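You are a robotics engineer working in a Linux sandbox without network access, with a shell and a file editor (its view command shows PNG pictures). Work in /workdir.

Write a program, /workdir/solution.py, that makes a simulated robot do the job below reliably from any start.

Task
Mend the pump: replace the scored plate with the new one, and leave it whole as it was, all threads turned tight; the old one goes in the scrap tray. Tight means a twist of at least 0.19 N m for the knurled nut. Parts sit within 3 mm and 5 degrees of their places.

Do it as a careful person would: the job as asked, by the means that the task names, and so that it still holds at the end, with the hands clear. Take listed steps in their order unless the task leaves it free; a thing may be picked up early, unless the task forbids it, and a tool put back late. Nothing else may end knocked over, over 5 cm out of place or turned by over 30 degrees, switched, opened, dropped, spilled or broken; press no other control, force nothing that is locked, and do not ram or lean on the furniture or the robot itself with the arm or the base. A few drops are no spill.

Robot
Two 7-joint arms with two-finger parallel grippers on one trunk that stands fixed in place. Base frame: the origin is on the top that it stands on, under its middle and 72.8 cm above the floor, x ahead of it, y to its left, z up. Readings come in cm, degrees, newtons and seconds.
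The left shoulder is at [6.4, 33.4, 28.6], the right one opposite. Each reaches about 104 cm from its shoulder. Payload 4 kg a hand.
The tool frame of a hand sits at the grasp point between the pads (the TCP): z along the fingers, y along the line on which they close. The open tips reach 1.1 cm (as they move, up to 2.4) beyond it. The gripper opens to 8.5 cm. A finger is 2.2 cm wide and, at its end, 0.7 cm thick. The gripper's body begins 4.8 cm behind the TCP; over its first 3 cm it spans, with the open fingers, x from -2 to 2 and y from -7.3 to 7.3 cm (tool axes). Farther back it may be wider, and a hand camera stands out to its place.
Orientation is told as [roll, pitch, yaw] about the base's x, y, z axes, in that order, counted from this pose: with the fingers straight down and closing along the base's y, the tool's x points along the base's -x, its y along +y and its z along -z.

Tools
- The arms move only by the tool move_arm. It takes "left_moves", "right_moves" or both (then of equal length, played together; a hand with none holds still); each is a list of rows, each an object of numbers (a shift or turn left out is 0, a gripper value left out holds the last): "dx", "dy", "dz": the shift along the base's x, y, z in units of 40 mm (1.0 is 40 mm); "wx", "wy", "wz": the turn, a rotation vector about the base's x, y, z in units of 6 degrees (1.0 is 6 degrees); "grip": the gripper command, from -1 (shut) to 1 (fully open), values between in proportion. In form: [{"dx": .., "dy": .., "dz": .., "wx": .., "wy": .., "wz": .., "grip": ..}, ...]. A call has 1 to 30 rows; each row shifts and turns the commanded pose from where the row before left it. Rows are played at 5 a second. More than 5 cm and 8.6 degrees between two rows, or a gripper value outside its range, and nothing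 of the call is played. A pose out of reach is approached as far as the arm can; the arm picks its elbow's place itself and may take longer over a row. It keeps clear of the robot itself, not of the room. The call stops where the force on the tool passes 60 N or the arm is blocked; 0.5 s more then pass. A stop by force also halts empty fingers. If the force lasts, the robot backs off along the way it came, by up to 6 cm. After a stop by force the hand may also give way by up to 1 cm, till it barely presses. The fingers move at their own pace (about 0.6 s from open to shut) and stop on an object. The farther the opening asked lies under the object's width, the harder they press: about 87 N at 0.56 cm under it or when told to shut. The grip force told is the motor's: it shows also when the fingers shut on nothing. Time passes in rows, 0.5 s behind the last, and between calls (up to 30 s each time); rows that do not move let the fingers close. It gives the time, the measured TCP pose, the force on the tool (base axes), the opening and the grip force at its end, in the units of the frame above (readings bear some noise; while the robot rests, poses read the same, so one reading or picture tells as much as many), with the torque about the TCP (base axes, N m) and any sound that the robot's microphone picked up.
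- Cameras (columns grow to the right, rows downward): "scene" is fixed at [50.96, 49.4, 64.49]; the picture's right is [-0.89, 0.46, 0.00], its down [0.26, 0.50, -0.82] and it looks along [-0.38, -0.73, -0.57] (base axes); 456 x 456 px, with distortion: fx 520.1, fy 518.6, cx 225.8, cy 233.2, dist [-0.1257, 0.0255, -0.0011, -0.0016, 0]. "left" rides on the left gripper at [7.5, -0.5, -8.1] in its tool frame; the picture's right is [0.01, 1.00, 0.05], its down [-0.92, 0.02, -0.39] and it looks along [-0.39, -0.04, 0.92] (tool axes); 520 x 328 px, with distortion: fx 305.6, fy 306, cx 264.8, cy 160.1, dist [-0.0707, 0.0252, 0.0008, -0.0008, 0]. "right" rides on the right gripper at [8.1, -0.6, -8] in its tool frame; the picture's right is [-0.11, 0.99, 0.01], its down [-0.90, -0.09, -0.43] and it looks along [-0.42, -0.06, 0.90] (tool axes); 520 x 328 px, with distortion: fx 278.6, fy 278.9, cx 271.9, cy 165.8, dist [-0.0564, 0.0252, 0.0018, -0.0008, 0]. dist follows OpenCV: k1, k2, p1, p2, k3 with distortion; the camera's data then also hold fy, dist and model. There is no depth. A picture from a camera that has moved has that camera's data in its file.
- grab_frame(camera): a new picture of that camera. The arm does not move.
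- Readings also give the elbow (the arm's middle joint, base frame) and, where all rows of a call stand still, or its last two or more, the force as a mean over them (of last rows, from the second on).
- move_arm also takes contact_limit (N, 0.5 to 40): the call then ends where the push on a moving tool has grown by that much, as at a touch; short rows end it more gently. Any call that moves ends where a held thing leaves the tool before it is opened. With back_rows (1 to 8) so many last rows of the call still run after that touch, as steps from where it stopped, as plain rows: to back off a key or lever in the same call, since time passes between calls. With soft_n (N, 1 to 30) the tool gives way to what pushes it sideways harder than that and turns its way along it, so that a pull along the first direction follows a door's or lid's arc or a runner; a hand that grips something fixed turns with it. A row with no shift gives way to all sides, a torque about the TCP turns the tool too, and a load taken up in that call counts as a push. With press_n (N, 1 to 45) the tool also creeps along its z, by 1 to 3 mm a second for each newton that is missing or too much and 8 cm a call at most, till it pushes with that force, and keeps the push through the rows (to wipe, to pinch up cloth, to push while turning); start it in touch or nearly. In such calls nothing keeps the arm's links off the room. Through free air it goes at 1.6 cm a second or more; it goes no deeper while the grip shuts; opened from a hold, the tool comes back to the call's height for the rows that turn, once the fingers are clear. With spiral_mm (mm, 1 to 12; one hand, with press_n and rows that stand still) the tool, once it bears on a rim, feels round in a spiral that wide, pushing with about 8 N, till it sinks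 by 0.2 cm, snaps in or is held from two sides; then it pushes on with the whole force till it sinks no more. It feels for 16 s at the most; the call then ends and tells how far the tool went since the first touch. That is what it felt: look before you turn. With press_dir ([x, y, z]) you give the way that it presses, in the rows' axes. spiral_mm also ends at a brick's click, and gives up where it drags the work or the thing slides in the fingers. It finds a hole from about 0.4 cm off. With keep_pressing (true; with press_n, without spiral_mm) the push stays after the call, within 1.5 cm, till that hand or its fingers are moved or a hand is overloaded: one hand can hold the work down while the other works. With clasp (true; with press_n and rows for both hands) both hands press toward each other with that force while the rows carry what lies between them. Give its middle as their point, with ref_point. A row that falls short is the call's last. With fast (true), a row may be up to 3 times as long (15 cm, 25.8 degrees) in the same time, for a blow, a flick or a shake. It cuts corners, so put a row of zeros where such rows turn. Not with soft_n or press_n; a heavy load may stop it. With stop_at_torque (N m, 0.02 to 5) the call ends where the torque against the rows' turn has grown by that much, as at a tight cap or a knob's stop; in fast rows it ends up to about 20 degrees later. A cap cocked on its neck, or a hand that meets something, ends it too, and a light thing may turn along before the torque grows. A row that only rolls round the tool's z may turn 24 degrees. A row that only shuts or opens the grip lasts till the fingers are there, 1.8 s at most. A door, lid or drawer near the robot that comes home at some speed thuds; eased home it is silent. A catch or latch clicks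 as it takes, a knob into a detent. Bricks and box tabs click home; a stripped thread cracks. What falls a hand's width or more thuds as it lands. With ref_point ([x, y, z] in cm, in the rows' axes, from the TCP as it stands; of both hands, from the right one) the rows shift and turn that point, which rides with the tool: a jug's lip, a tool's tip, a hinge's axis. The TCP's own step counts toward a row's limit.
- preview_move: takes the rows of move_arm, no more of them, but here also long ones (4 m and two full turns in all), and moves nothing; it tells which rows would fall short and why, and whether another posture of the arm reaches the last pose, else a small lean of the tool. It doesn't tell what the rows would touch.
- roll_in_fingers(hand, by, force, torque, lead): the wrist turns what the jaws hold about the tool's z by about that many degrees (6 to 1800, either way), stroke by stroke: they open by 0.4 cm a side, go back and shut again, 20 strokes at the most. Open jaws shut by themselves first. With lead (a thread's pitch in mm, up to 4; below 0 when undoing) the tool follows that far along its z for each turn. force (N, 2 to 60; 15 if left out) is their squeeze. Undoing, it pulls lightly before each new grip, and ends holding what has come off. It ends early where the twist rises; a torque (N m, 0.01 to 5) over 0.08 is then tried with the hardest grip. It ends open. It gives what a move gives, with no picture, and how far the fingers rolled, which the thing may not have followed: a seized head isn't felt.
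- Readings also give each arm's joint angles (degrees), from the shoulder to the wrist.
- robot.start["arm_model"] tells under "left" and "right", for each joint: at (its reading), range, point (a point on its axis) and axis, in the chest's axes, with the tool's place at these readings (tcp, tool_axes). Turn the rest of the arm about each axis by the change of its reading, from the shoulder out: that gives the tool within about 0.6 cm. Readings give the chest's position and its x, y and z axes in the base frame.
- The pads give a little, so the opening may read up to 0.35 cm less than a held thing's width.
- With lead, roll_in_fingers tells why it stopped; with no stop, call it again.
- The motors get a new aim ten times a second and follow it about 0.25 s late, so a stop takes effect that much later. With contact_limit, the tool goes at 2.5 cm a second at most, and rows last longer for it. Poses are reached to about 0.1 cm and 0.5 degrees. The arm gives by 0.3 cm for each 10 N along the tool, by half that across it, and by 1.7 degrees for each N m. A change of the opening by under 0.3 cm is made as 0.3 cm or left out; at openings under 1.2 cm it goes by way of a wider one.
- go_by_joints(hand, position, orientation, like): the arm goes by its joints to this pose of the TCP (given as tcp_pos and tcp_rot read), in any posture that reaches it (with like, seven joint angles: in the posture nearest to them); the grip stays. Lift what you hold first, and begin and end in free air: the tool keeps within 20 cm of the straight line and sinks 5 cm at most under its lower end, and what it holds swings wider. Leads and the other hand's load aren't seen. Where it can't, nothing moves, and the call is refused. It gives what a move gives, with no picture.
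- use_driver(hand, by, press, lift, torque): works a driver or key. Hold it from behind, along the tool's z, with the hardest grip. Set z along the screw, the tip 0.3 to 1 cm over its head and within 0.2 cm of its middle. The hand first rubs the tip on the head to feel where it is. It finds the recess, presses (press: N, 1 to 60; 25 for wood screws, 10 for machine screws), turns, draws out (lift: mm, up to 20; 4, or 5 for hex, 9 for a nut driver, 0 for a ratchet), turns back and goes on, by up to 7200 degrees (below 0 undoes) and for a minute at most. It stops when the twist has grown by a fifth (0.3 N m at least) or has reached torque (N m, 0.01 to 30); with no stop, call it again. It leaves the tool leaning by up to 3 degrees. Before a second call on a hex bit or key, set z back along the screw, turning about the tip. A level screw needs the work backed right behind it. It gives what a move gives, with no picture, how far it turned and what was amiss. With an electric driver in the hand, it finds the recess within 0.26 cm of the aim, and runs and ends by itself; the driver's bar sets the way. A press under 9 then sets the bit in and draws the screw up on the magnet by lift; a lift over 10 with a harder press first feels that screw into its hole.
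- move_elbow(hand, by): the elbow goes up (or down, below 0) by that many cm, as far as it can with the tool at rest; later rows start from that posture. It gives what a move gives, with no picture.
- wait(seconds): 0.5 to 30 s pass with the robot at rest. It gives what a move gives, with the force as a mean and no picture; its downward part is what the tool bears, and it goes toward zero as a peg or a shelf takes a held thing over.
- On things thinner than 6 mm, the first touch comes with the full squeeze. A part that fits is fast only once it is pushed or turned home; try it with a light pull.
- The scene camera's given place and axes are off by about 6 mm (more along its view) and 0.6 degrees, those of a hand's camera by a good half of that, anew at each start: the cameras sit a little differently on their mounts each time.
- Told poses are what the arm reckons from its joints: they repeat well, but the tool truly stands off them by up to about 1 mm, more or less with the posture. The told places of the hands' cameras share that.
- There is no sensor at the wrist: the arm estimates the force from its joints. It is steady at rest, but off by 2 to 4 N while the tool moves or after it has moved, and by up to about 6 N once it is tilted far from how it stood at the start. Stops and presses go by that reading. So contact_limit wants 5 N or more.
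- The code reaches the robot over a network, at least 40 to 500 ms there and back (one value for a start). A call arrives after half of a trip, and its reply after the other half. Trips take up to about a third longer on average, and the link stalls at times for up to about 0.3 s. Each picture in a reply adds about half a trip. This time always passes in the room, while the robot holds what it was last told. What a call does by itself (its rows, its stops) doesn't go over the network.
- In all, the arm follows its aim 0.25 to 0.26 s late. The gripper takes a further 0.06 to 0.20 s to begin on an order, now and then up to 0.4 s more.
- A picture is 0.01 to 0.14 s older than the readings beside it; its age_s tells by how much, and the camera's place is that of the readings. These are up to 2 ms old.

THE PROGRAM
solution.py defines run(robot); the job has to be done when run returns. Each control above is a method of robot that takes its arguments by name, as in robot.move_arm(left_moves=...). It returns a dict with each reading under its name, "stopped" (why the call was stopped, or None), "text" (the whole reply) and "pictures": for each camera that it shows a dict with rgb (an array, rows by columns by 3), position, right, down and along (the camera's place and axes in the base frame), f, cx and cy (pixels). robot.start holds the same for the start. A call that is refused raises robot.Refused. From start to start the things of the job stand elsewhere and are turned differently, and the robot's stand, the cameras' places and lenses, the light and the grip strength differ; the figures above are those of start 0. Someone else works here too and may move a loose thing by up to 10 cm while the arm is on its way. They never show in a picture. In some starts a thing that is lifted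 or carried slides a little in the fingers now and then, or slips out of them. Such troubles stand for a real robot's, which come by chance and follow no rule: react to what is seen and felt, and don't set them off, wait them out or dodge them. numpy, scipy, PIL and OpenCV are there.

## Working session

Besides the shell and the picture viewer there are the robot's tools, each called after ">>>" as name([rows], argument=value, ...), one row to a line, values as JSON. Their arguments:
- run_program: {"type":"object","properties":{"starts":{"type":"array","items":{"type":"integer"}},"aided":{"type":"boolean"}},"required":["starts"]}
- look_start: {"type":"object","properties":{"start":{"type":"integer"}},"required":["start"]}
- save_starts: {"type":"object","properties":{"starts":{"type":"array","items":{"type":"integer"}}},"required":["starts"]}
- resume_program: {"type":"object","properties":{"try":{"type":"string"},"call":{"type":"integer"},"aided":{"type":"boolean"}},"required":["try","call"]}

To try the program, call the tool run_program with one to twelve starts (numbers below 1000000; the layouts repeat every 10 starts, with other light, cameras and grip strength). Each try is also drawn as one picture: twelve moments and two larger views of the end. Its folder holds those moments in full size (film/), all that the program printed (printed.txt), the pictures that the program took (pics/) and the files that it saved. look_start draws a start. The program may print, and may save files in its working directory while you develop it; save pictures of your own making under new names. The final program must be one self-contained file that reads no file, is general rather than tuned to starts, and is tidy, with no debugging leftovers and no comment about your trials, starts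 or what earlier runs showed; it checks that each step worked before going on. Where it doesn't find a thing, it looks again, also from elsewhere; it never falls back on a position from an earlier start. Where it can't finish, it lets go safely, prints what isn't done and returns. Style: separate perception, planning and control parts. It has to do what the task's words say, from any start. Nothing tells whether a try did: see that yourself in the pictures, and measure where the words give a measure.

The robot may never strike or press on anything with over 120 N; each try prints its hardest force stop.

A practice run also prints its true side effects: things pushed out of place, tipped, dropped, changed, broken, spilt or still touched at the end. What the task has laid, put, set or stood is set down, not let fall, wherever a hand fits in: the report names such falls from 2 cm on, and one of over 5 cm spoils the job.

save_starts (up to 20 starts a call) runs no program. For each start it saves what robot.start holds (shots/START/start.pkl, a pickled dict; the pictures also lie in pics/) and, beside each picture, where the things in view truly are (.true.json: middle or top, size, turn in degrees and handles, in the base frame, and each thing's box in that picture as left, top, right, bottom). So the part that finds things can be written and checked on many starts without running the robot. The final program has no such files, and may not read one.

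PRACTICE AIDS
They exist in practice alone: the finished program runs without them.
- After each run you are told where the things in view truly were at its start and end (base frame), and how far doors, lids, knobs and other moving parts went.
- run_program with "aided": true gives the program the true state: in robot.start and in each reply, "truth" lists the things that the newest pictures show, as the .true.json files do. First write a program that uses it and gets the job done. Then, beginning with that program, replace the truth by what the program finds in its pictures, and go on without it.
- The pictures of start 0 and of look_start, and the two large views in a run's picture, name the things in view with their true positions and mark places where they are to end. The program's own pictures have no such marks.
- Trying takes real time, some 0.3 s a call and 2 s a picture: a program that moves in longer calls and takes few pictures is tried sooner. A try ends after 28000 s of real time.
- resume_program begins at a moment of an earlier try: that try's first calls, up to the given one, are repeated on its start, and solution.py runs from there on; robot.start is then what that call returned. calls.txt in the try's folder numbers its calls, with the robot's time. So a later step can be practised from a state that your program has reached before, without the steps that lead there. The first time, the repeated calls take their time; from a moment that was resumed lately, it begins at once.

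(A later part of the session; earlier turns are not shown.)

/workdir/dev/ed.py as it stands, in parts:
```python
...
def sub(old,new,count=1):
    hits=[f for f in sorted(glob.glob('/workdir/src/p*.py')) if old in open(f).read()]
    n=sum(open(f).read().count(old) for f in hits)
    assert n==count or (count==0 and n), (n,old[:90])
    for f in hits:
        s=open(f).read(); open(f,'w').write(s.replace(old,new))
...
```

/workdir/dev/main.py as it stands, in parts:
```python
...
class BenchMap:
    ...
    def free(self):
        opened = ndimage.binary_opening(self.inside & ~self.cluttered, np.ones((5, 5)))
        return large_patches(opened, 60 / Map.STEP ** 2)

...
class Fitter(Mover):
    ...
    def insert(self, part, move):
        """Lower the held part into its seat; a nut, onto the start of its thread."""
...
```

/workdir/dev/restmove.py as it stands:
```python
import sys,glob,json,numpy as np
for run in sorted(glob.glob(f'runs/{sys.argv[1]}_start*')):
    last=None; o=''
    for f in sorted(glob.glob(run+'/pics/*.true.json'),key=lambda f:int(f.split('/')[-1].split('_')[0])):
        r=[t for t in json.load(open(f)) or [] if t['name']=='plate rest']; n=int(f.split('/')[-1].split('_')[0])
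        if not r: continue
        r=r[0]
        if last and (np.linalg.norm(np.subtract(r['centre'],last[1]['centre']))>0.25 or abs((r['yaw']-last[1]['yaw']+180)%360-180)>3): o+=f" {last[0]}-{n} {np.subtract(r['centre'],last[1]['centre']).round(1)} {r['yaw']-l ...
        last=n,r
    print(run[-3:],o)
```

```bash
cd /workdir && for s in 288 248 208 268; do echo "=== $s"; grep -v "^      #" runs/032_start$s/log.txt | sed -n '/test/,$p' | cut -c1-220; done; python dev/restmove.py 032
```

```text
=== 288
STEP #67 t=156 real=141,314MB test
  find new plate
  look_at [10.49  3.91 -0.55] 30 None
    090_left.png locate new plate 1 22 | 0.69 (10.52,3.86,-0.55 h98.8 t0.0) ERR [-0.08 -0.04 -0.23] yaw -0.2 truetilt 4 2s
    plan move new plate seat Move(inf,None,None,None) 0.1s
  shove new plate
    plan shove new plate left Move(-55,left,None,(9.44,-6.08,-0.55 h98.8 t0.0)) 0.4s
    095_left.png spot new plate True 0.36/0.88/0.42x9 loose (10.56,3.91,-0.30 h98.8 t4.5)  ERR [-0.06  0.01  0.01] yaw -0.2 truetilt 4 0.2s
  find new plate
  look_at [ 9.44 -6.08 -0.55] 30 None
    109_left.png locate new plate 1 22 | 0.84 (9.62,-6.02,-0.33 h98.6 t5.8) ERR [-0.01 -0.03 -0.01] yaw 0.6 truetilt 6 2s
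    plan move new plate seat Move(30,left,seat,(21.52,-22.60,2.98 h100.3 t0.0)) 0.0s
  pick new plate Move(30,left,bench,(21.52,-22.60,2.98 h100.3 t0.0))
  close_on new plate (-0.16,0.00,2.26 h-0.0 t175.0)
    114_left.png spot new plate True 0.87/0.87/0.87x1 loose (9.60,-5.99,-0.33 h98.5 t5.7)  ERR [-0.03  0.01 -0.02] yaw 0.5 truetilt 6 0.0s
    116_left.png spot new plate True 0.89/0.89/0.89x1 loose (9.60,-5.98,-0.34 h98.5 t5.7)  ERR [-0.03  0.01 -0.03] yaw 0.5 truetilt 6 0.0s
    122_left.png spot_held new plate True 0.83/0.83/0.77x13 held (9.59,-5.92,11.69 h98.5 t5.6)  ERR [-0.04  0.07 -0.09] yaw 0.5 truetilt 6 0.1s
    plan move new plate seat Move(1,left,seat,(21.52,-22.60,2.98 h100.3 t0.0)) 0.0s
    plan move new plate bench Move(13,left,bench,(28.00,-1.00,-0.55 h83.5 t0.0)) 0.0s
  put new plate Move(13,left,bench,(28.00,-1.00,-0.55 h83.5 t0.0))
  set_down new plate Move(13,left,bench,(28.00,-1.00,-0.55 h83.5 t0.0))
    125_left.png spot_held new plate True 0.86/0.86/0.37x13 held (28.00,-1.04,0.96 h83.6 t0.2)  ERR [ 0.    0.06 -0.02] yaw 0.6 truetilt 0 0.1s
    129_left.png spot new plate True 0.88/0.88/0.88x1 loose (28.05,-1.09,-0.61 h83.3 t0.3)  ERR [-0.05  0.01  0.01] yaw 0.3 truetilt 0 0.0s
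STEP #104 t=241 real=238,314MB put_rest_back
  look_at [15.87 -5.42  0.58] 30
  look_at [15.84 -5.52  0.2 ] 30
    plan move plate rest home Move(16,left,home,(16.66,4.15,-0.49 h90.7 t0.0)) 0.1s
  pick plate rest Move(16,left,home,(16.66,4.15,-0.49 h90.7 t0.0))
  close_on plate rest (-1.00,0.00,1.88 h0.0 t180.0)
    142_left.png spot plate rest True 0.63/0.63/0.63x1 loose (15.83,-5.38,-0.62 h90.9 t0.2)  ERR [0.03 0.02 0.08] yaw -0.1 truetilt 0 0.0s
    145_left.png spot plate rest True 0.75/0.75/0.75x1 loose (15.86,-5.33,-0.69 h91.0 t0.5)  ERR [0.06 0.06 0.01] yaw -0.0 truetilt 0 0.0s
    152_left.png spot_held plate rest True 0.64/0.71/0.31x13 held (15.80,-5.19,1.19 h91.3 t1.5)  ERR [ 0.02  0.19 -0.12] yaw 0.3 truetilt 0 0.1s
    plan move plate rest home Move(18,left,home,(16.66,4.15,-0.49 h90.7 t0.0)) 0.1s
  put plate rest Move(18,left,home,(16.66,4.15,-0.49 h90.7 t0.0))
  set_down plate rest Move(18,left,home,(16.66,4.15,-0.49 h90.7 t0.0))
    155_left.png spot_held plate rest True 0.66/0.66/0.36x13 held (16.66,4.18,0.92 h90.8 t0.2)  ERR [-0.04  0.18 -0.08] yaw 0.8 truetilt 2 0.1s
    160_left.png spot plate rest True 0.65/0.65/0.65x1 loose (16.70,3.95,-0.66 h90.2 t0.1)  ERR [-0.01  0.05  0.04] yaw 0.2 truetilt 0 0.0s
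STEP #131 t=283 real=284,314MB withdraw
The pump is mended.
END t=288 real=287
=== 248
STEP #73 t=178 real=162,314MB test
  find new plate
  look_at [10.73  3.94  0.81] 30 None
    098_left.png locate new plate 1 22 | 0.85 (10.68,3.93,0.72 h99.9 t22.4) ERR [-0.04  0.03 -0.09] yaw 0.9 truetilt 23 2s
    plan move new plate seat Move(282,right,bench,(24.10,-0.98,0.18 h99.9 t18.0)) 1.2s
  pick new plate Move(282,right,bench,(24.10,-0.98,0.18 h99.9 t18.0))
  calibrate
  look_at [ 23.53 -22.94   3.92] 21 -101.15
  look_at [ 12.43 -28.68   3.92] 33 -56.15
  look_at [ 20.8  -26.48   3.92] 21 -11.15
  look_at [ 17.65 -21.78   3.92] 21 78.85
  look_at [ 12.43 -28.68   3.92] 33 123.85
  look_at [ 21.96 -20.59   3.92] 21 168.85
    133_right.png match_pump 0.62 (21.81,-22.11,-0.76 h100.0 t0.2) 0.7s
    133_right.png match_pump 0.70 (21.45,-22.05,-0.66 h99.9 t0.2) 0.7s
    133_right.png match_pump 0.65 (21.08,-22.30,-0.61 h100.0 t0.3) 0.8s
    133_right.png match_pump 0.63 (21.27,-23.05,-0.65 h100.0 t0.2) 0.7s
    133_right.png match_pump 0.68 (21.72,-23.10,-0.52 h100.1 t0.4) 0.8s
    133_right.png match_pump 0.67 (21.99,-22.86,-0.61 h100.0 t0.1) 0.7s
    calib [ 0.12 -0.42 -0.32] [ 0.02  0.06 -0.14] (21.55,-22.58,-0.55 h100.2 t0.0) 1.0
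  close_on new plate (1.76,-0.50,1.61 h108.9 t149.5)
    138_right.png spot new plate True 0.74/0.74/0.74x1 loose (10.67,3.82,0.75 h99.7 t22.0)  ERR [-0.05 -0.07 -0.06] yaw 0.7 truetilt 23 0.0s
    143_right.png spot new plate True 0.76/0.76/0.76x1 loose (10.68,3.85,0.80 h99.7 t22.3)  ERR [-0.04 -0.05 -0.01] yaw 0.7 truetilt 23 0.0s
    148_right.png spot_held new plate True 0.69/0.70/0.21x13 held (10.72,3.79,12.48 h99.6 t22.3)  ERR [ 0.   -0.11 -0.03] yaw 0.6 truetilt 23 0.1s
    plan move new plate seat Move(133,right,bench,(24.10,1.02,0.20 h99.6 t18.0)) 1.2s
  put new plate Move(133,right,bench,(24.10,1.02,0.20 h99.6 t18.0))
  set_down new plate Move(133,right,bench,(24.10,1.02,0.20 h99.6 t18.0))
    151_right.png spot_held new plate True 0.70/0.71/0.25x13 held (24.10,1.01,1.68 h99.3 t18.2)  ERR [ 0.   -0.11 -0.02] yaw 0.3 truetilt 19 0.1s
    155_right.png spot new plate True 0.28/0.85/0.85x9 loose (23.85,1.08,-0.56 h99.9 t0.0)  ERR [ 0.05 -0.02  0.06] yaw -0.1 truetilt 0 0.2s
STEP #126 t=295 real=270,314MB put_rest_back
  look_at [12.78  3.35  0.1 ] 30
  look_at [12.96  3.43  0.21] 30
STEP #133 t=308 real=289,314MB withdraw
The pump is mended.
END t=318 real=296
=== 208
STEP #69 t=146 real=138,313MB test
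  find new plate
  look_at [10.53  3.89 -0.29] 30 None
    091_left.png locate new plate 1 22 | 0.87 (10.54,3.89,-0.30 h99.0 t4.3) ERR [ 0.02 -0.01  0.02] yaw 0.0 truetilt 4 2s
    plan move new plate seat Move(83,right,seat,(21.49,-22.59,2.99 h100.2 t0.0)) 0.1s
  pick new plate Move(83,right,bench,(21.49,-22.59,2.99 h100.2 t0.0))
  calibrate
  look_at [ 23.46 -22.98   3.91] 21 -101.11
  look_at [ 12.36 -28.73   3.91] 33 -56.11
  look_at [ 20.72 -26.52   3.91] 21 -11.11
  look_at [ 17.57 -21.82   3.91] 21 78.89
  look_at [ 12.36 -28.73   3.91] 33 123.89
  look_at [ 21.88 -20.63   3.91] 21 168.89
    128_right.png match_pump 0.62 (21.45,-22.53,-0.92 h100.3 t0.4) 0.8s
    128_right.png match_pump 0.63 (21.48,-22.53,-0.88 h100.1 t0.4) 0.7s
    128_right.png match_pump 0.60 (21.33,-22.59,-0.93 h100.2 t0.4) 0.8s
    128_right.png match_pump 0.65 (21.53,-22.77,-0.96 h100.2 t0.4) 0.8s
    128_right.png match_pump 0.62 (21.54,-22.69,-0.96 h100.3 t0.4) 0.7s
    128_right.png match_pump 0.62 (21.68,-22.71,-0.93 h100.2 t0.4) 0.7s
    calib [-0.08  0.06 -0.41] [-0.08  0.1   0.3 ] (21.54,-22.61,-0.55 h99.9 t0.0) 1.0
  close_on new plate (1.61,0.00,2.42 h180.0 t160.0)
    133_right.png spot new plate True 0.80/0.80/0.80x1 loose (10.57,3.90,-0.30 h98.9 t4.2)  ERR [ 0.04 -0.01  0.02] yaw -0.1 truetilt 4 0.0s
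    139_right.png spot new plate True 0.79/0.79/0.79x1 loose (10.59,3.90,-0.30 h98.9 t4.2)  ERR [ 0.07 -0.    0.01] yaw -0.1 truetilt 4 0.0s
    144_right.png spot_held new plate True 0.73/0.75/0.21x13 held (10.61,3.90,11.68 h98.9 t4.2)  ERR [ 0.09 -0.   -0.01] yaw -0.1 truetilt 5 0.1s
    plan move new plate seat Move(16,right,seat,(21.54,-22.61,2.98 h99.9 t0.0)) 0.0s
    plan move new plate bench Move(16,right,bench,(12.00,19.00,-0.55 h8.9 t0.0)) 0.0s
  put new plate Move(16,right,bench,(12.00,19.00,-0.55 h8.9 t0.0))
  set_down new plate Move(16,right,bench,(12.00,19.00,-0.55 h8.9 t0.0))
    148_right.png spot_held new plate True 0.80/0.81/0.23x13 held (12.06,19.08,0.98 h8.8 t0.5)  ERR [ 0.06 -0.02 -0.  ] yaw -0.2 truetilt 1 0.1s
    152_right.png spot new plate True 0.86/0.86/0.86x1 loose (11.99,18.96,-0.58 h8.9 t0.1)  ERR [ 0.09 -0.04  0.04] yaw -0.1 truetilt 0 0.0s
STEP #125 t=257 real=247,313MB put_rest_back
  look_at [16.61  3.98  0.2 ] 30
  look_at [16.84  4.08  0.53] 30
STEP #133 t=271 real=269,313MB withdraw
The pump is mended.
END t=282 real=276
=== 268
STEP #74 t=186 real=166,314MB test
  find new plate
  look_at [10.59  3.85 -0.35] 30 None
    099_left.png locate new plate 1 22 | 0.85 (10.62,3.87,-0.31 h98.9 t4.2) ERR [-0.01 -0.03  0.  ] yaw -0.1 truetilt 4 | 0.21 (17.12,9.20,7.06 h81.6 t90.0) ERR [6.57 4.99 7.06] yaw -17.4 truetilt 4 2s
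    plan move new plate seat Move(184,right,bench,(28.00,-1.00,-0.60 h83.9 t0.0)) 0.1s
  pick new plate Move(184,right,bench,(28.00,-1.00,-0.60 h83.9 t0.0))
  calibrate
  look_at [ 23.47 -23.01   3.89] 21 -101.23
  look_at [ 12.37 -28.74   3.89] 33 -56.23
  look_at [ 20.73 -26.55   3.89] 21 -11.23
  look_at [ 17.59 -21.85   3.89] 21 78.77
  look_at [ 12.37 -28.74   3.89] 33 123.77
  look_at [ 21.9  -20.66   3.89] 21 168.77
    135_right.png match_pump 0.67 (21.37,-23.02,0.23 h100.1 t0.3) 0.8s
    135_right.png match_pump 0.65 (21.50,-23.11,0.13 h100.0 t0.4) 0.7s
    135_right.png match_pump 0.64 (22.04,-22.89,0.06 h100.2 t0.3) 0.8s
    135_right.png match_pump 0.68 (21.76,-22.08,0.08 h100.2 t0.2) 0.7s
    135_right.png match_pump 0.62 (21.36,-21.96,0.20 h100.3 t0.3) 0.7s
    135_right.png match_pump 0.65 (21.07,-22.20,0.13 h100.1 t0.4) 0.7s
    calib [-0.11  0.06  0.86] [ 0.04 -0.24 -0.06] (21.48,-22.63,-0.57 h100.0 t0.0) 1.0
  close_on new plate (3.16,0.00,2.26 h180.0 t175.0)
    141_right.png spot new plate True 0.78/0.78/0.78x1 loose (10.61,3.88,-0.31 h98.9 t4.3)  ERR [-0.01 -0.02  0.01] yaw -0.1 truetilt 4 0.0s
    143_right.png spot new plate True 0.82/0.82/0.82x1 loose (10.63,3.87,-0.30 h98.9 t4.2)  ERR [ 0.01 -0.03  0.02] yaw -0.1 truetilt 4 0.0s
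MISHAP #121 a part slipped out of the fingers
Trying anew, as a part slipped out of the fingers.
  recover
  look_at_pump
  look_at [ 21.48 -22.63   3.89] 28 None
    156_right.png spot_pump True 0.63/0.64/0.64x2 (21.48,-22.60,-0.56 h100.1 t0.0) ERR [-0.02 -0.   -0.  ] yaw 0.1 truetilt 0 0.2s
  find new plate
  look_at [10.6   3.94 -0.57] 30 None
    159_right.png locate new plate 1 22 | 0.64 (11.11,4.35,-0.56 h96.4 t0.0) ERR [ 0.01 -0.15 -0.25] yaw 0.4 truetilt 5 2s
    plan move new plate seat Move(inf,None,None,None) 0.1s
  shove new plate
    plan shove new plate right Move(-71,right,None,(9.99,14.29,-0.56 h96.4 t0.0)) 0.4s
    164_right.png spot new plate True 0.49/0.86/0.43x6 loose (11.13,4.46,-0.35 h96.4 t4.7)  ERR [ 0.01 -0.03 -0.04] yaw 0.4 truetilt 5 0.1s
  find new plate
  look_at [ 9.99 14.29 -0.56] 30 None
    177_right.png locate new plate 1 22 | 0.79 (10.36,11.45,-0.57 h96.4 t0.0) ERR [ 0.06 -0.05  0.05] yaw 0.4 truetilt 0 | 0.37 (17.29,4.94,2.38 h81.9 t28.2) ERR [ 7.02 -6.71  2.95] yaw -14.1 truetilt 0 | 0.35 (10.35,18.
    plan move new plate seat Move(48,left,seat,(21.48,-22.60,2.96 h100.1 t0.0)) 0.0s
  pick new plate Move(48,left,bench,(21.48,-22.60,2.96 h100.1 t0.0))
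  close_on new plate (0.54,0.00,2.39 h-0.0 t165.0)
    187_left.png spot new plate True 0.88/0.88/0.88x1 loose (10.31,11.52,-0.60 h96.6 t0.2)  ERR [0.01 0.02 0.02] yaw 0.6 truetilt 0 0.0s
    191_left.png spot new plate True 0.87/0.87/0.87x1 loose (10.29,11.55,-0.62 h96.6 t0.1)  ERR [-0.01  0.05 -0.  ] yaw 0.6 truetilt 0 0.0s
    196_left.png spot_held new plate True 0.84/0.86/0.44x13 held (10.27,11.62,2.75 h96.5 t0.1)  ERR [-0.03  0.02 -0.03] yaw 0.5 truetilt 0 0.1s
    plan move new plate seat Move(4,left,seat,(21.48,-22.60,2.96 h100.1 t0.0)) 0.0s
    plan move new plate bench Move(13,left,bench,(24.00,17.00,-0.60 h141.5 t0.0)) 0.0s
  put new plate Move(13,left,bench,(24.00,17.00,-0.60 h141.5 t0.0))
  set_down new plate Move(13,left,bench,(24.00,17.00,-0.60 h141.5 t0.0))
    199_left.png spot_held new plate True 0.83/0.85/0.64x13 held (24.00,16.94,0.95 h141.3 t0.3)  ERR [-0.1   0.03 -0.04] yaw 0.3 truetilt 0 0.1s
    204_left.png spot new plate True 0.85/0.85/0.85x1 loose (23.97,17.01,-0.65 h141.8 t0.2)  ERR [-0.03  0.01 -0.04] yaw -0.2 truetilt 0 0.0s
STEP #170 t=398 real=362,314MB put_rest_back
  look_at [16.78  4.17  0.25] 30
  look_at [16.81  4.03  0.25] 30
STEP #177 t=411 real=380,314MB withdraw
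The pump is mended.
END t=419 real=384
208 
248 
268  164-177 [0.  0.3 0. ] 0deg t0
288  95-109 [-0.9 -9.4  0. ] 0deg t0 145-152 [0. 0. 2.] 0deg t0 152-155 [ 0.9  9.4 -0.3] -1deg t2 155-160 [ 0.  -0.1 -1.7] 0deg t0
```

```bash
cd /workdir && bash dev/l.sh 032_start268 116 14 260; cat dev/ed.py; sed -n 1,140p src/p3_scene.py
```

```text
 #117 280.9 r 2 [9.97 7.04 1.93] [4 -5.7 -81.9] F [-0 0 -0] Mz -0.17 w 5.74 0.0 q [84 42 -6 110 15 35 -3] 
 #118 282.2 r 2 [10.06 7 1.94] [4.4 -6 -81.4] F [-0 0 -0] Mz -0.09 w 5.74 0.1 q [85 42 -5 110 16 35 -3] 
 #119 283.5 r 2 [9.95 6.94 1.91] [4 -5.7 -81.4] F [0 0 -1] Mz -0.07 w 5.74 0.0 q [84 41 -6 110 15 34 -3] 
 #120 285.1 r 2 [9.94 6.95 1.91] [4 -5.7 -81.4] F [0 -1 0] Mz -0.1 w 4.8 48.2 q [84 41 -6 110 15 34 -3] 
 #121 289.9 r 30 CL [9.91 7.02 9.68] [3.8 -5.7 -81.3] F [-0 -1 -2] Mz -0.14 w 4.31 0.0 q [83 32 -7 107 12 46 1] STOP stopped in row 20 (right hand): the held thing left the tool 
MISHAP #121 a part slipped out of the fingers
Trying anew, as a part slipped out of the fingers.
 recover
 #122 292.8 r wait {'seconds': 2.0} [9.92 7.02 9.67] [3.8 -5.8 -81.3] F [-0 -1 -2] Mz -0.14 w 4.31 0.0 q [83 32 -7 107 12 46 1] 
 #123 294.3 r 2 [9.91 7.02 9.66] [3.8 -5.8 -81.3] F [-0 -1 -2] Mz -0.13 w 5.52 0.1 q [83 32 -7 107 12 46 1] 
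 look_at_pump
 look_at [21.48 -22.63 3.89] 28 None
 #125 298.4 r 14 [18 -18.22 19.99] [0 0 -75.3] F [-0 0 -1] Mz -0.01 w 5.52 0.0 q [40 -8 -9 136 -2 52 56] 
 #126 300.0 r 2 [18.01 -18.2 19.99] [0 -0.1 -75.3] F [-0 0 -1] Mz -0.01 w 8.53 0.0 q [40 -8 -9 136 -2 52 56] 
import glob
def sub(old,new,count=1):
    hits=[f for f in sorted(glob.glob('/workdir/src/p*.py')) if old in open(f).read()]
    n=sum(open(f).read().count(old) for f in hits)
    assert n==count or (count==0 and n), (n,old[:90])
    for f in hits:
        s=open(f).read(); open(f,'w').write(s.replace(old,new))
def fun(name,new,cls=None):
    """replace a whole def (with its decorators kept) by new text; empty text deletes it"""
    import ast
    for f in sorted(glob.glob('/workdir/src/p*.py')):
        s=open(f).read(); t=ast.parse(s)
        for top in t.body:
            nodes=[top] if cls is None else top.body if isinstance(top,ast.ClassDef) and top.name==cls else []
            for n in nodes:
                if isinstance(n,(ast.FunctionDef,ast.ClassDef)) and n.name==name:
                    L=s.split('\n'); a,b=n.lineno-1,n.end_lineno
                    if not new:
                        a-=len(n.decorator_list)
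                        while L[a-1]=='': a-=1
                    L[a:b]=new.strip('\n').split('\n') if new else []; open(f,'w').write('\n'.join(L)); return
    raise KeyError(name)
def calibrate(sightings, shape, pose, leeway):
    """Find how a camera truly sits, from the poses that a shape seems to have in its views.

    The shape stands upright near the pose, at the pose's height. The leeway is how far its size
    may be off. Gives the camera's correction, the shape's true pose and its relative size.
    """
    marks = [view.edges_of(shape, seen)[:, 0] for view, seen in sightings]
    pixels = [view.project(apply(seen, points)) for (view, seen), points in zip(sightings, marks)]

    def unpack(values):
        values = values * [0.3, 0.3, 0.4, 0.5, 0.5, 0.5, 1, 1, 3, leeway]
        return nudged(np.eye(4), values), shift(*values[6:8]) @ pose @ turn(z=values[8]), 1 + values[9]

    def misfit(values):
        correction, true_pose, size = unpack(values)
        gaps = [view.project(apply(true_pose, size * points), view.told_pose @ correction) - seen
                for (view, _), points, seen in zip(sightings, marks, pixels)]
        return np.concatenate([values, *[8 * gap.ravel() / np.sqrt(len(gap)) for gap in gaps]])

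    return unpack(least_squares(misfit, np.zeros(10)).x)


class Map:
    """The cells of all maps of the bench."""
    STEP = 0.4
    PLACES = lattice(np.arange(-50, 100, STEP), np.arange(-115, 115, STEP))
    SIZE = PLACES.shape[:2]

    @staticmethod
    def cells(points):
        return tuple(np.clip((points[..., k] - Map.PLACES[0, 0, k]) / Map.STEP + 0.5, 0, Map.SIZE[k] - 1).astype(int)
                     for k in (0, 1))

    @staticmethod
    def paint(layer, corners, value):
        cv2.fillConvexPoly(layer, cv2.convexHull(np.stack(Map.cells(corners)[::-1], -1).astype(np.int32)), value)

    @staticmethod
    def distance_to(mask):
        return distance_to(mask) * Map.STEP

    @staticmethod
    def relief(things, level):
        """The height of the topmost of the things at each cell."""
        layer = np.full(Map.SIZE, level, np.float32)
        bodies = [apply(thing.pose, prism.corners) for thing in things for prism in thing.shape.solids]
        for corners in sorted(bodies, key=lambda body: body[:, 2].max()):
            Map.paint(layer, corners, float(corners[:, 2].max()))
        return layer


def headroom(layer, poses, points):
    """The least height of the points over the layer of a map, at each of the poses."""
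    placed = apply(poses, points)
    return (placed[..., 2] - layer[Map.cells(placed)]).min(-1)


class BenchMap:
    """Where the bench ends, and where something unknown stands on it."""

    def __init__(self):
        self.inside = np.ones(Map.SIZE, bool)
        self.looks, self.plain = np.zeros(Map.SIZE), np.zeros(Map.SIZE)
        self.stand = np.zeros(Map.SIZE, np.float32)  # the heights of the leaflet's stand

    @property
    def cluttered(self):
        return (self.plain <= 0.4 * self.looks + 0.3) | (self.stand > 0)

    @property
    def free(self):
        opened = ndimage.binary_opening(self.inside & ~self.cluttered, np.ones((5, 5)))
        return large_patches(opened, 60 / Map.STEP ** 2)

    def heights(self):
        """How high the clutter may rise."""
        plain = large_patches(ndimage.binary_opening(~self.cluttered, np.ones((5, 5))), 60 / Map.STEP ** 2)
        return ~plain * np.minimum(1.5 + STAND_SLOPE * Map.distance_to(plain), STAND_HEIGHT)

    def find_stand(self, front):
        """Find the leaflet's stand by the long straight rim that it turns to the front. It leans back from there."""
        clutter, bare = self.cluttered & self.inside, self.free
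        rims = Map.PLACES[clutter & (Map.distance_to(bare) < 0.5)]
        best = 0.68
        for back, along in direction(np.arange(0, 360, 2)[:, None] + [0, 90]):
            lines = rims[(rims - front) @ back > 0, None] + np.linspace(-0.5, 0.5, 40)[:, None] * STAND_WIDTH * along
            backed = np.all([clutter[Map.cells(lines + depth * back)] for depth in (1, 3, 5)], 0)
            scores = (np.mean([backed & bare[Map.cells(lines - gap * back)] for gap in (0.5, 1.5, 2.5)], (0, 2))
                      + 0.1 * clutter[Map.cells(lines + 12 * back)].mean(1))
            if scores.max(initial=0) > best:
                best, offsets = scores.max(), Map.PLACES - lines[scores.argmax()].mean(0)
                depth = offsets @ back
                within = (depth > 0) & (depth < STAND_DEPTH) & (np.abs(offsets @ along) < STAND_WIDTH / 2 + 2.5)
                self.stand[:] = within * np.minimum(1.5 + STAND_SLOPE * depth, STAND_HEIGHT)

    def add(self, view, level, things):
        """Take in a view; near and steep looks count most, and what the known things hide not at all."""
        places = at_height(Map.PLACES, level)
        cells, distance = view.cells(places), length(places - view.eye)
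        steep = distance < 2 * (view.eye[2] - level)
        weight = view.sight_past(things)[cells] * steep * (60 / np.maximum(distance, 30)) ** 2
        self.looks += weight
        self.plain += weight * view.plain[cells]
        view.forget()

    def declare(self, things, margin, plain):
        mask = Map.distance_to(Map.relief(things, -np.inf) > -np.inf) <= margin
        self.looks[mask], self.plain[mask] = 8, 8 * plain

    def places_near(self, point, radius, step):
        """Places round a point where something may lie."""
        places = point[:2] + disc_of_points(radius, step)
        return places[self.inside[Map.cells(places)] & (self.stand[Map.cells(places)] < 10)]

    def stations(self, near):
        """Places to look at for a search of the bench, the nearest first."""
        places = near[:2] + disc_of_points(96, 24)
        return places[Map.distance_to(self.free)[Map.cells(places)] < 7]

    def find_borders(self, views, level, anchors):
        """Find the rectangle of long straight edges round the anchors, which are on the bench."""
        places = Map.PLACES[::3, ::3]
        points = at_height(places, level)
        tones = np.array([np.log(cv2.GaussianBlur(view.image, (0, 0), 2.5)[view.cells(points)] + 0.1) for view in views])
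        unseen = ndimage.binary_dilation([~view.sees(points) for view in views], np.ones((1, 3, 3)))
        slopes = np.array([np.ma.median(np.ma.array(slope, mask=np.repeat(unseen[..., None], 3, 3)), 0).filled(0)
                           for slope in np.gradient(tones, axis=(1, 2))])
        normals = direction(np.arange(360))
        offsets = (anchors @ normals.T).max(0) + 4
        lengths = []
        for normal, offset in zip(normals, offsets):
            across, along = (length(np.tensordot(way, slopes, 1)) for way in (normal, normal[::-1] * [1, -1]))
            beyond = (places @ normal - offset) / (3 * Map.STEP)
            votes = beyond[(across > 0.009) & (across > 3 * along) & (beyond > 0)]
            lengths.append(3 * Map.STEP * np.bincount(votes.astype(int), minlength=1))
        first = np.reshape([found.max() for found in lengths], (4, 90)).sum(0).argmax()
        for side in range(first, 360, 90):
            borders = 3 * Map.STEP * np.flatnonzero(lengths[side] > max(30, 0.7 * lengths[side].max()))
            self.inside &= Map.PLACES @ normals[side] < offsets[side] + (borders[0] if len(borders) else 5)
```

```bash
cd /workdir && sed -n 140,590p src/p3_scene.py
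```

```text
@dataclass(eq=False)
class Thing:
    name: str
    shape: Shape = None
    pose: np.ndarray = None

    @property
    def centre(self):
        return apply(self.pose, self.shape.middle[None])[0]


ROBOT = Thing("robot", Shape(TRUNK), np.eye(4))


@dataclass(eq=False)
class Part(Thing):
    design: Design = None
    scale: float = 1.0
    state: str = "seated"  # or "loose", "held", "lost"
    spin: float = 0.0  # how it was turned in its seat
    fell: bool = False  # since it was last held

    @property
    def is_round(self):
        return bool(self.design.tipped)

    @property
    def is_nut(self):
        return self.design.prisms is NUT

    @property
    def width(self):
        return self.design.width * self.scale

    @property
    def wriggle(self):
        """By how many degrees it is wriggled for each cm that it is moved to and fro."""
        return 50 if self.is_round else 6

    @property
    def seat(self):
        return frame(self.design.seat[:3, :3], self.design.seat[:3, 3] * self.scale) @ turn(z=self.spin)

    def resize(self, scale):
        self.scale, self.shape = scale, Shape([prism.scaled(scale) for prism in self.design.prisms])

    def width_in(self, grasps):
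        """Its size between the fingers: across it, or from face to face."""
        return np.where(np.abs(grasps[..., 2, 1]) > 0.7, self.shape.height, self.width)

    def twins(self, pose):
        """The poses in which it looks the same as in this one, which comes first."""
        return pose @ turn(z=np.arange(0, 360, self.design.period))

    def twin_near(self, pose, other):
        return min(self.twins(pose), key=lambda twin: difference(twin, other)[1])


# How far a pose may be off in a fit: along x, y and z, and about them.
FLAT = (0.5, 0.5, 0.02, 0, 0, 5)
FIXED = (0.01, 0.01, 0, 0, 0, 0)
STEADY = (0.3, 0.3, 0.05, 1, 1, 4)
FREE = (0.7, 0.7, 0.7, 10, 10, 10)
# The support from which a match is worth a closer look, is believed where it was expected, is believed
# anywhere, and needs no rival tried.
HINTED, SEEN, SURE, BEYOND_DOUBT = 0.2, 0.33, 0.48, 0.6


def distinct(matches, gap):
    """The matches worth a closer look, but for those that lie within the gap of an earlier one."""
    kept = []
    for match in matches:
        if match.support > HINTED and all(difference(match.pose, other.pose)[0] > gap for other in kept):
            kept.append(match)
    return kept


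class Scene:
    """What is known of the things on the bench."""

    def __init__(self):
        self.level, self.scale = 0.0, 1.0
        self.bench = BenchMap()
        self.pump, self.tray = Thing("pump"), Thing("scrap tray")
        self.rest, self.rest_home = Part("plate rest", design=REST, state="lost"), None
        self.parts = {name: Part(name, design=design) for name, design in DESIGNS.items()}
        self.parts["new plate"].state = "lost"
        self.assemblies = {}
        self.resize(1.0)

    def resize(self, factor):
        self.scale *= factor
        self.assemblies.clear()
        self.pump.shape = Shape([prism.scaled(self.scale) for prism in PUMP_BASE])
        for part in self.parts.values():
            part.resize(self.scale)

    def parts_that_are(self, *states):
        return [part for part in self.parts.values() if part.state in states]

    def things(self, without=()):
        """All that stands in a known place."""
        things = [self.pump, self.tray, *self.parts_that_are("seated", "loose")]
        return [thing for thing in things if thing.pose is not None and thing not in without]

    def around(self, pose, without):
        """The things that may hide something at this pose."""
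        near = [thing for thing in self.things() if length(thing.centre - pose[:3, 3]) < thing.shape.radius + 9]
        return [thing for thing in near + self.parts_that_are("held") if thing not in without]

    @property
    def over_pump(self):
        """The parts that may hide the pump, but don't sit in it."""
        return [part for part in self.parts_that_are("loose", "held") if length((part.centre - self.pump.centre)[:2]) < 7
                or part.state == "held"]

    @property
    def assembly(self):
        """The pump with what sits in it, as one shape."""
        seated = tuple(self.parts_that_are("seated"))
        if seated not in self.assemblies:
            prisms = [prism.placed(part.seat) for part in seated for prism in part.shape.prisms]
            self.assemblies[seated] = Shape(self.pump.shape.prisms + prisms)
        return self.assemblies[seated]

    def map_bench(self, views, things):
        """Map the bench anew, with these things known to stand on it."""
        things, self.bench = [ROBOT, *things], BenchMap()
        anchors = np.vstack([*COLUMNS.values(), *[thing.centre[:2] for thing in things]])
        self.bench.find_borders([view for view in views if view.eye[2] > 45], self.level, anchors)
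        for view in views:
            self.bench.add(view, self.level, things)
        self.bench.declare(things, 1.0, True)
        self.bench.find_stand((ROBOT if self.pump.pose is None else self.pump).centre[:2])
        self.gauge_clutter()

    def gauge_clutter(self):
        """Reckon how high the clutter may be. What lies round the new plate is its rest."""
        heights, plate = self.bench.heights(), self.parts["new plate"]
        if plate.pose is not None:
            heights = np.where(length(Map.PLACES - plate.centre[:2]) < 16, np.minimum(heights, REST_HEIGHT), heights)
        self.clutter = np.maximum(heights, self.bench.stand).astype(np.float32)

    def note_obstacle(self, part, pose):
        """Something unknown kept the part from coming down at this pose."""
        self.bench.declare([replace(part, pose=pose)], 0, False)

    def note_spin(self, part):
        """Keep how a round part is turned in its seat, so that it goes back the same."""
        if part.is_round and part.state == "seated":
            part.spin = heading(inverse(self.pump.pose @ part.design.seat) @ part.pose)
            self.assemblies.clear()

    def drop(self, part, pose):
        """Take a part to have fallen straight down from this pose."""
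        seat = self.seat_of(part)
        level = Map.relief(self.things([part]), self.level)[Map.cells(pose[:3, 3])]
        if length((pose - seat)[:2, 3]) < 0.3:
            level = seat[2, 3] + THREAD_LENGTH * part.is_nut
        part.pose, part.state, part.fell = shift(z=level - pose[2, 3]) @ pose, "lost", True

    def on_bench(self, pose):
        return shift(*pose[:2, 3], self.level) @ turn(z=heading(pose))

    def stand_pump(self, pose):
        """Take the pump to stand here, with its parts in their seats."""
        self.pump.pose = pose
        for part in self.parts_that_are("seated"):
            part.pose = pose @ part.seat

    def forget_pump(self):
        for thing in [self.pump, *self.parts_that_are("seated")]:
            thing.pose = None

    def move_pump(self, pose):
        motion = pose @ inverse(self.pump.pose)
        for thing in [self.pump, *self.parts_that_are("seated")]:
            thing.pose = motion @ thing.pose

    def seat_of(self, part):
        """Where the part belongs. The idler's teeth have to follow the drive gear's."""
        seat, drive = self.pump.pose @ part.seat, self.parts["drive gear"]
        if part.name == "idler gear" and drive.state == "seated":
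            drive_seat = self.seat_of(drive)
            return seat @ turn(z=heading(inverse(drive.twin_near(drive.pose, drive_seat)) @ drive_seat))
        return seat

    def rise_of(self, part):
        return part.pose[2, 3] - self.seat_of(part)[2, 3]

    def is_in_seat(self, part):
        """Whether the part is home; a nut may still be high on its stud."""
        offset = part.pose[:2, 3] - self.seat_of(part)[:2, 3]
        allowed = THREAD_LENGTH + 0.25 if part.is_nut else 0.25
        return length(offset) < 0.3 and abs(self.rise_of(part)) < allowed and tilt(part.pose) < 5

    def is_at(self, part, place):
        if place == "seat" or part.state != "loose":
            return place == "seat" and part.state == "seated"
        if place == "home":
            return np.all(np.array(difference(part.pose, self.rest_home)) < (3.5, 20))
        if place == "bench":
            apart = length(apply(self.pump.pose, self.pump.shape.hull) - apply(part.pose, part.shape.hull)[:, None])
            return tilt(part.pose) < 8 and part.pose[2, 3] < self.level + 0.5 and apart.min() > 1
        corners = apply(inverse(self.tray.pose) @ part.pose, part.shape.corners)
        return np.all(np.abs(corners) < self.tray.shape.corners.max(0))

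    def sightings(self, shape, views, level, yaws):
        """Poses where several distant views seem to show a shape, the likeliest first."""
        places = at_height(Map.PLACES[::3, ::3], level)
        seen = np.array([view.sees(places + UP) for view in views])
        votes = (seen & np.array([view.colours[shape.colour][view.cells(places + UP)] >= 1 for view in views])).sum(0)
        places = places[distance_to((votes >= 2) & (votes > 0.3 * seen.sum(0))) < 3.5]
        matches = []
        for view in views:
            matches += [fit(shape, pose, [view], (1, 1, 0.05, 3, 3, 5), reach=7)
                        for pose in search(shape, [view], places, turn(z=yaws), 3 * Map.STEP, 2)]
            view.forget()

        def backing(match):
            return sum(other.support ** 3 for other in matches if difference(match.pose, other.pose)[0] < 4)

        return [match.pose for match in distinct(sorted(matches, key=lambda match: -backing(match) * match.support), 6)]

    def match_pump(self, view, radius, yaws, spread):
        """The best match of the whole pump near its known pose."""
        places = at_height(self.pump.pose[:2, 3] + disc_of_points(radius, 0.7), self.level)
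        starts = search(self.assembly, [view], places, turn(z=heading(self.pump.pose) + np.array(yaws)), 0.7, 2)
        return best_of(improved(Match(start, 0), self.assembly, [view], spread, self.over_pump) for start in starts)

    def pump_sightings(self, views):
        """The pump's pose as each of the views shows it. While it is whole, they also tell which way round it is."""
        found = [(view, self.match_pump(view, 3, (-4, 0, 4), FREE)) for view in views]
        found = [(view, match.pose) for view, match in found if match.support > SURE]
        ways = (0, 180) if self.parts["coupling"].state == "seated" else (0,)
        matches = max(([fit(self.assembly, pose @ turn(z=way), [view], FREE) for view, pose in found] for way in ways),
                      key=lambda group: sum(match.support for match in group))
        return [(view, match.pose) for (view, _), match in zip(found, matches)]

    def spot_pump(self, view):
        """Update the pump's pose. The parts have play, so the last word is the base's own edges'."""
        match = fit(self.assembly, self.on_bench(self.pump.pose), [view], FLAT, self.over_pump)
        if match.support < SURE:
            match = improved(match, self.assembly, [view], (0.8, 0.8, 0.02, 0, 0, 8), self.over_pump)
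        if match.support < SURE:
            match = best_of([match, self.match_pump(view, 11, np.arange(-60, 61, 6), FLAT)])
        if match.support < SEEN:
            return False
        self.move_pump(match.pose)
        around = self.around(match.pose, [self.pump])
        self.move_pump(fit(self.pump.shape, match.pose, [view], (0.05, 0.05, 0.01, 0, 0, 0.3), around, 3).pose)
        return True

    def shows_pump(self, view):
        """Whether what little may show of the pump past a held plate is where it is expected."""
        match = fit(self.assembly, self.pump.pose, [view], FLAT, self.over_pump)
        return match.support > HINTED and np.all(np.array(difference(match.pose, self.pump.pose)) < (0.15, 1))

    def pump_stands_flat(self, view):
        match = fit(self.assembly, self.pump.pose, [view], FREE, self.over_pump)
        return match.support > SEEN and np.all(np.array(difference(match.pose, self.pump.pose)) < (0.3, 1.5))

    def match_in_seat(self, part, view):
        """The best match of the part upright on its studs or its pin, at about its known height."""
        seat = self.seat_of(part)
        around = self.around(seat, [part])
        spins = [0] if part.is_nut or not part.is_round else np.arange(0, part.design.period, 9)
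        rises = [0, -0.15, 0.15] if part.is_nut else [0]
        starts = [shift(*seat[:2, 3], part.pose[2, 3] + rise) @ turn(z=heading(part.twin_near(seat, part.pose)) + spin)
                  for spin in spins for rise in rises]
        spread = (0.02, 0.02, 0.3, 0, 0, 0) if part.is_nut else (0.1, 0.1, 0.03, 0, 0, 5)
        return best_of(fit(part.shape, start, [view], spread, around, 4) for start in starts)

    def ground_for(self, part):
        """The map of the heights that the part could lie at. A small one fits under overhangs."""
        relief = Map.relief(self.things([part, *self.parts_that_are("loose")]), self.level)
        return ndimage.grey_erosion(relief, 3) if part.is_round else relief

    def at_rest(self, part, eye):
        """The part resting on level ground, where it would look much the same to the eye."""
        tilts = np.array([0, 180, *(part.design.tipped or [90])])
        righting = turn(*unit(np.cross(UP, part.pose[:3, 2] + [1e-6, 0, 0])) * min(tilts - tilt(part.pose), key=abs))
        resting = replace(part, pose=standing(part.shape, righting @ part.pose[None])[0])
        level, ray = self.ground_for(part)[Map.cells(part.centre)], part.centre - eye
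        place = eye + ray * (level + resting.centre[2] - eye[2]) / ray[2]
        return replace(part, pose=shift(*place[:2], level) @ resting.pose)

    def can_lie(self, part, around):
        """Whether the part would rest on something here. The leaflet's drawings and the old plate's scores don't count."""
        corners, cell = apply(part.pose, part.shape.corners), Map.cells(part.centre)
        under = Map.relief(around, self.level)[Map.cells(np.vstack([apply(part.pose, part.shape.hull), part.centre]))]
        highest = max(under.max() + 0.8, self.level + 4 * (self.clutter[cell] > 0 or not part.is_round))
        core = apply(part.pose, part.shape.core)
        sunk = np.any([thing.shape.contains(apply(inverse(thing.pose), core)) for thing in [*around, ROBOT]], 0)
        on_scores = any(thing.name == "scored plate" and length(thing.centre - part.centre) < 3.2 for thing in around)
        return (self.level - (0.3 if part.is_round else 0.7) < corners[:, 2].min() < highest and sunk.mean() < 0.2
                and self.bench.stand[cell] < 10 and not (part.is_nut and on_scores))

    def match_loose(self, part, start, views):
        """The match of the part from this pose on, if it can lie there; on level ground if that fits."""
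        around = self.around(start, [part])
        free = improved(fit(part.shape, start, views, FREE, around), part.shape, views, FREE, around)
        resting = self.at_rest(replace(part, pose=free.pose), np.mean([view.eye for view in views], 0))
        spins = turn(z=np.arange(0, part.design.period, 20 if part.is_round else 180))
        level = best_of(fit(part.shape, resting.pose @ spin, views, FLAT, around, pivot=shift(*resting.centre))
                        for spin in spins)
        matches = [level, free] if level.support > 0.85 * free.support else [free, level]
        return next((match for match in matches if self.can_lie(replace(part, pose=match.pose), around)), best_of([]))

    def locate(self, part, views, near, radius):
        """The best matches of the part in some views, within the radius of a point.

        The smaller the radius, the more of the ways in which it may lie are tried in full.
        """
        blinded = [view.without(self.things([part])) for view in views]
        ground, matches = self.ground_for(part), []
        for attitudes, step in likely_attitudes(part):
            step, count, per_place = (step, 9, 3) if radius > 3 else (0.6 * step, 16, 16)
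            places = self.bench.places_near(near, radius, step)
            starts = search(part.shape, blinded, at_height(places, ground[Map.cells(places)]),
                            standing(part.shape, attitudes), step, count, ground, per_place)
            if not matches and length((near - self.seat_of(part)[:3, 3])[:2]) < 1.5:  # it may be stuck on its pins
                starts += list(shift(z=np.arange(4)) @ self.seat_of(part))
            for start in starts:
                match = self.match_loose(part, start, views)
                own = fit(part.shape, match.pose, blinded, FIXED, self.around(start, [part]))
                matches.append(Match(match.pose, np.sqrt(match.support * own.support)))
            if best_of(matches).support > BEYOND_DOUBT:
                break
        return distinct(sorted(matches, key=lambda match: -match.support), 4)

    def place(self, part, pose):
        part.pose = pose if part.pose is None else part.twin_near(pose, part.pose)
        part.state = "seated" if self.is_in_seat(part) else "loose"

    def spot(self, part, view):
        """Update the part's pose and state from a close view. Tells whether it was seen about where it was."""
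        if length((part.pose - self.seat_of(part))[:2, 3]) < 1 and tilt(part.pose) < 10:
            match = self.match_in_seat(part, view)
        else:
            around = self.around(part.pose, [part])
            if len(view.edges_of(part.shape, part.pose, around)) < 36:  # it is all but hidden from here
                return True
            match = fit(part.shape, part.pose, [view], STEADY, around, pivot=shift(*part.centre))
        needed = HINTED if part.state == "seated" else SEEN
        if match.support < (HINTED if part.state == "seated" else BEYOND_DOUBT):
            rival = self.match_loose(part, part.pose, [view])
            if rival.support > max(match.support + 0.08, SEEN):
                match = rival
        if match.support > needed:
            self.place(part, match.pose)
        return match.support > needed

    def spot_neighbours(self, part, views):
        """Update the poses of the loose parts that a fallen one may have struck."""
        for other in self.parts_that_are("loose"):
            if other is not part and length(other.centre - part.centre) < 16:
                unmoved = fit(other.shape, other.pose, views, STEADY, self.around(other.pose, [other]))
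                if unmoved.support < SEEN:
                    moved = best_of(self.locate(other, views, other.centre, 8))
                    if moved.support > SURE:
                        self.place(other, moved.pose)

    def spot_rest(self, views, near, radius):
        """Tell whether the new plate's rest stands within the radius of a point, and note its pose and size.

        Parts may cover it, but a fair share of it has to show in its colour.
        """
        rest, around, best = self.rest, self.things(), SURE
        views = [view.without(around) for view in views]
        for view in views:
            view.clear = view.sight_past(around, 3)
        places = at_height(self.bench.places_near(near, radius, 0.5), self.level)
        for size in REST_SIZES:
            shape = Shape([prism.scaled(size) for prism in REST.prisms])
            face = at_height(disc_of_points(shape.radius, 0.5), shape.solids[0].high - 0.1)
            face = face[shape.contains(face)]
            for start in search(shape, views, places, turn(z=np.arange(0, 180, 5)), 0.5, 4):
                match = improved(fit(shape, start, views, FLAT, around), shape, views, FLAT, around)
                points = apply(match.pose, face)
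                shown = np.concatenate([view.colours[shape.colour][view.cells(points[view.sees(points)])] for view in views])
                support = match.support * min(1, 1.3 * shown.sum() / (len(shown) + 25))
                if support > best:
                    best = support
                    rest.resize(size)
                    self.place(rest, match.pose)
        if best == SURE and rest.state == "loose" and length(rest.centre - near) < radius:
            rest.state = "lost"
        return best > SURE

    def spot_held(self, part, view, tool):
        """Update the pose of a part in the fingers, where it may have slid or swung. Tells whether it was seen.

        One picture tells depth badly, so the less a part is likely to have moved in a way, the better that has to fit.
        """
        pads = tool @ shift(z=fingertip(part.width_in(inverse(part.pose) @ tool)) - part.design.pinch)
        spin = 0 if part.is_nut else 5 if part.is_round else 1

        def or_slid(match, asides, sinks, swings, sideways):
            slid = best_of(fit(part.shape, shift(z=-sink) @ pads @ shift(aside) @ turn(y=swing) @ inverse(pads) @ part.pose,
                               [view], (sideways, 0.1, 0.5, 2, 8, spin), reach=8, pivot=pads)
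                           for aside, sink, swing in itertools.product(asides, sinks, swings))
            return slid if slid.support > match.support + 0.04 else match

        match = fit(part.shape, part.pose, [view], (0.1, 0.1, 0.03, 0.2, 0.3, spin), pivot=pads)
        match = or_slid(match, [0], (0, 0.25, 0.5, 0.8), (0, -8, 8), 0.1 if part.is_round else 0.5)
        if match.support < SURE:
            match = or_slid(match, (0, -0.4, 0.4), (0, 0.4), (0, -8, 8), 0.5)
        if match.support > HINTED:
            part.pose = match.pose
        return match.support > HINTED

    def spot_tray(self, views):
        """Find the tray as the rectangle over which the views show red, both at its foot and at its rim."""
        levels = np.array([at_height(Map.PLACES, self.level + height) for height in (0, TRAY_HEIGHT)])
        seen = np.array([view.sees(levels).all(0) for view in views])
        red = (seen & np.array([ndimage.binary_fill_holes(view.colours["red"])[view.cells(levels)].all(0)
                                for view in views])).sum(0)
        mask = ndimage.binary_opening(ndimage.binary_closing(red > 0.5 * seen.sum(0), np.ones((5, 5))), np.ones((3, 3)))
        found = []
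        for outline in cv2.findContours(mask.astype(np.uint8), cv2.RETR_EXTERNAL, cv2.CHAIN_APPROX_SIMPLE)[0]:
            outline = Map.PLACES[outline[:, 0, 1], outline[:, 0, 0]].astype(np.float32)
            centre, sides, yaw = cv2.minAreaRect(outline)
            if 16 < max(sides) < 32 and 8 < min(sides) < 20 and cv2.contourArea(outline) > 0.6 * np.prod(sides):
                found.append((shift(*centre, self.level) @ turn(z=yaw + 90 * np.argmax(sides)), sorted(sides)[::-1]))
        if found:
            self.tray.pose, sides = min(found, key=lambda item: difference(item[0], self.pump.pose)[0])
            self.tray.shape = tray_shape(*sides)
        return bool(found)


def likely_attitudes(part):
    """The ways in which a part can lie, the likelier first, each with the spacing of the places to try."""
    if part.is_round:
        spins = turn(z=np.arange(0, part.design.period, 15 if part.design.period < 100 else 30))
        tips = [turn(z=yaw) @ turn(y=tip) for yaw in range(0, 360, 15) for tip in part.design.tipped]
        return [(np.vstack([spins, turn(x=180) @ spins, *[tip @ spins[::2] for tip in tips]]), 0.4)]
    leans = [turn(y=pitch) @ turn(x=roll) for pitch in range(-40, 41, 20) for roll in (0, 25, 50, 70, 90)]
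    return [(turn(z=np.arange(0, 180, 6)), 0.7), (np.vstack([turn(z=np.arange(0, 360, 10)) @ lean for lean in leans]), 1.0)]


def standing(shape, attitudes):
    x, y, _ = apply(attitudes, shape.middle[None])[:, 0].T
    return shift(-x, -y, -apply(attitudes, shape.corners)[..., 2].min(1)) @ attitudes
```

```bash
cd /workdir && python - <<'E'
import sys; sys.path.insert(0,'dev')
from ed import *
sub("""        matches = [level, free] if level.support > 0.85 * free.support else [free, level]
""","""        matches = [level, free] if level.support > (0.85 if part.is_round else 0.925) * free.support else [free, level]
""")
E
python dev/build.py && awk 'length>130' dev/main.py | wc -l && awk '{ if (length>m) m=length } END {print m}' dev/main.py && (python -m pyflakes dev/main.py 2>&1 | head) ; cat src/p0_base.py
```

```text
0
126
python3.13: No module named pyflakes
"""Mend the gear pump: strip it, scrap the scored plate, and rebuild it round the new one.

The file has five parts: the shapes of the things, perception, planning, control, and the job.
Lengths are in cm and angles in degrees. A pose is a 4 x 4 matrix, in the base frame unless said
otherwise. A grasp is the tool's pose in the frame of the thing that it holds.
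"""
import contextlib
import copy
import itertools
from dataclasses import dataclass, replace
from functools import cached_property

import cv2
import numpy as np
from scipy import ndimage
from scipy.optimize import least_squares
from scipy.spatial.transform import Rotation


# ======================================================================================
# Geometry
# ======================================================================================

UP = np.array([0.0, 0.0, 1.0])
SQUARE = np.array([[1.0, 1.0], [-1.0, 1.0], [-1.0, -1.0], [1.0, -1.0]])
FINGERS_DOWN = np.diag([1.0, -1.0, -1.0, 1.0])  # the tool upright, its camera toward +x


def shift(x=0.0, y=0.0, z=0.0):
    """A translation; arrays give a stack of them."""
    offset = np.stack(np.broadcast_arrays(x, y, z), -1)
    pose = np.tile(np.eye(4), offset.shape[:-1] + (1, 1))
    pose[..., :3, 3] = offset
    return pose


def turn(x=0.0, y=0.0, z=0.0):
    """The rotation with this rotation vector; arrays give a stack of them."""
    vector = np.stack(np.broadcast_arrays(x, y, z), -1)
    pose = np.tile(np.eye(4), vector.shape[:-1] + (1, 1))
    matrices = Rotation.from_rotvec(vector.reshape(-1, 3), degrees=True).as_matrix()
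    pose[..., :3, :3] = matrices.reshape(vector.shape[:-1] + (3, 3))
    return pose


def frame(axes, origin):
    pose = shift(*origin)
    pose[:3, :3] = axes
    return pose


def inverse(pose):
    return np.linalg.inv(pose)


def apply(pose, points):
    """The points as the pose, or each of a stack of poses, places them."""
    return points @ np.swapaxes(pose[..., :3, :3], -1, -2) + pose[..., None, :3, 3]


def nudged(pose, change):
    """The pose shifted and turned by six values in its own axes."""
    return pose @ shift(*change[:3]) @ turn(*change[3:6])


def rotation_between(start, end):
    return Rotation.from_matrix(end[:3, :3] @ start[:3, :3].T).as_rotvec(degrees=True)


def difference(start, end):
    """How far two poses lie apart, and by what angle."""
    return length(end[:3, 3] - start[:3, 3]), length(rotation_between(start, end))


def between(start, end, shares):
    """Poses on the straight way from one pose to another."""
    poses = turn(*np.outer(rotation_between(start, end), shares)) @ start
    poses[:, :3, 3] = start[:3, 3] + np.outer(shares, end[:3, 3] - start[:3, 3])
    return poses


def length(vectors):
    return np.linalg.norm(vectors, axis=-1)


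def unit(vectors):
    return vectors / np.maximum(length(vectors), 1e-9)[..., None]


def direction(angles):
    return np.stack([np.cos(np.radians(angles)), np.sin(np.radians(angles))], -1)


def bearing(vectors):
    return np.degrees(np.arctan2(vectors[..., 1], vectors[..., 0]))


def wrapped(angles):
    return (angles + 180) % 360 - 180


def heading(pose):
    """The turn about the vertical that is left when the pose is set upright."""
    return np.degrees(np.arctan2(pose[..., 1, 0] - pose[..., 0, 1], pose[..., 0, 0] + pose[..., 1, 1]))


def tilt(pose):
    return np.degrees(np.arccos(np.clip(pose[..., 2, 2], -1, 1)))


def at_height(points, z):
    return np.concatenate([points, np.broadcast_to(z, points.shape[:-1])[..., None]], -1)


def lattice(xs, ys):
    return np.stack(np.meshgrid(xs, ys, indexing="ij"), -1)


def disc_of_points(radius, step):
    """Lattice points within the radius, the nearest to the middle first."""
    ticks = np.arange(-(radius // step), radius // step + 1) * step
    points = lattice(ticks, ticks).reshape(-1, 2)
    points = points[length(points) <= radius + 1e-6]
    return points[np.argsort(length(points), kind="stable")]
```

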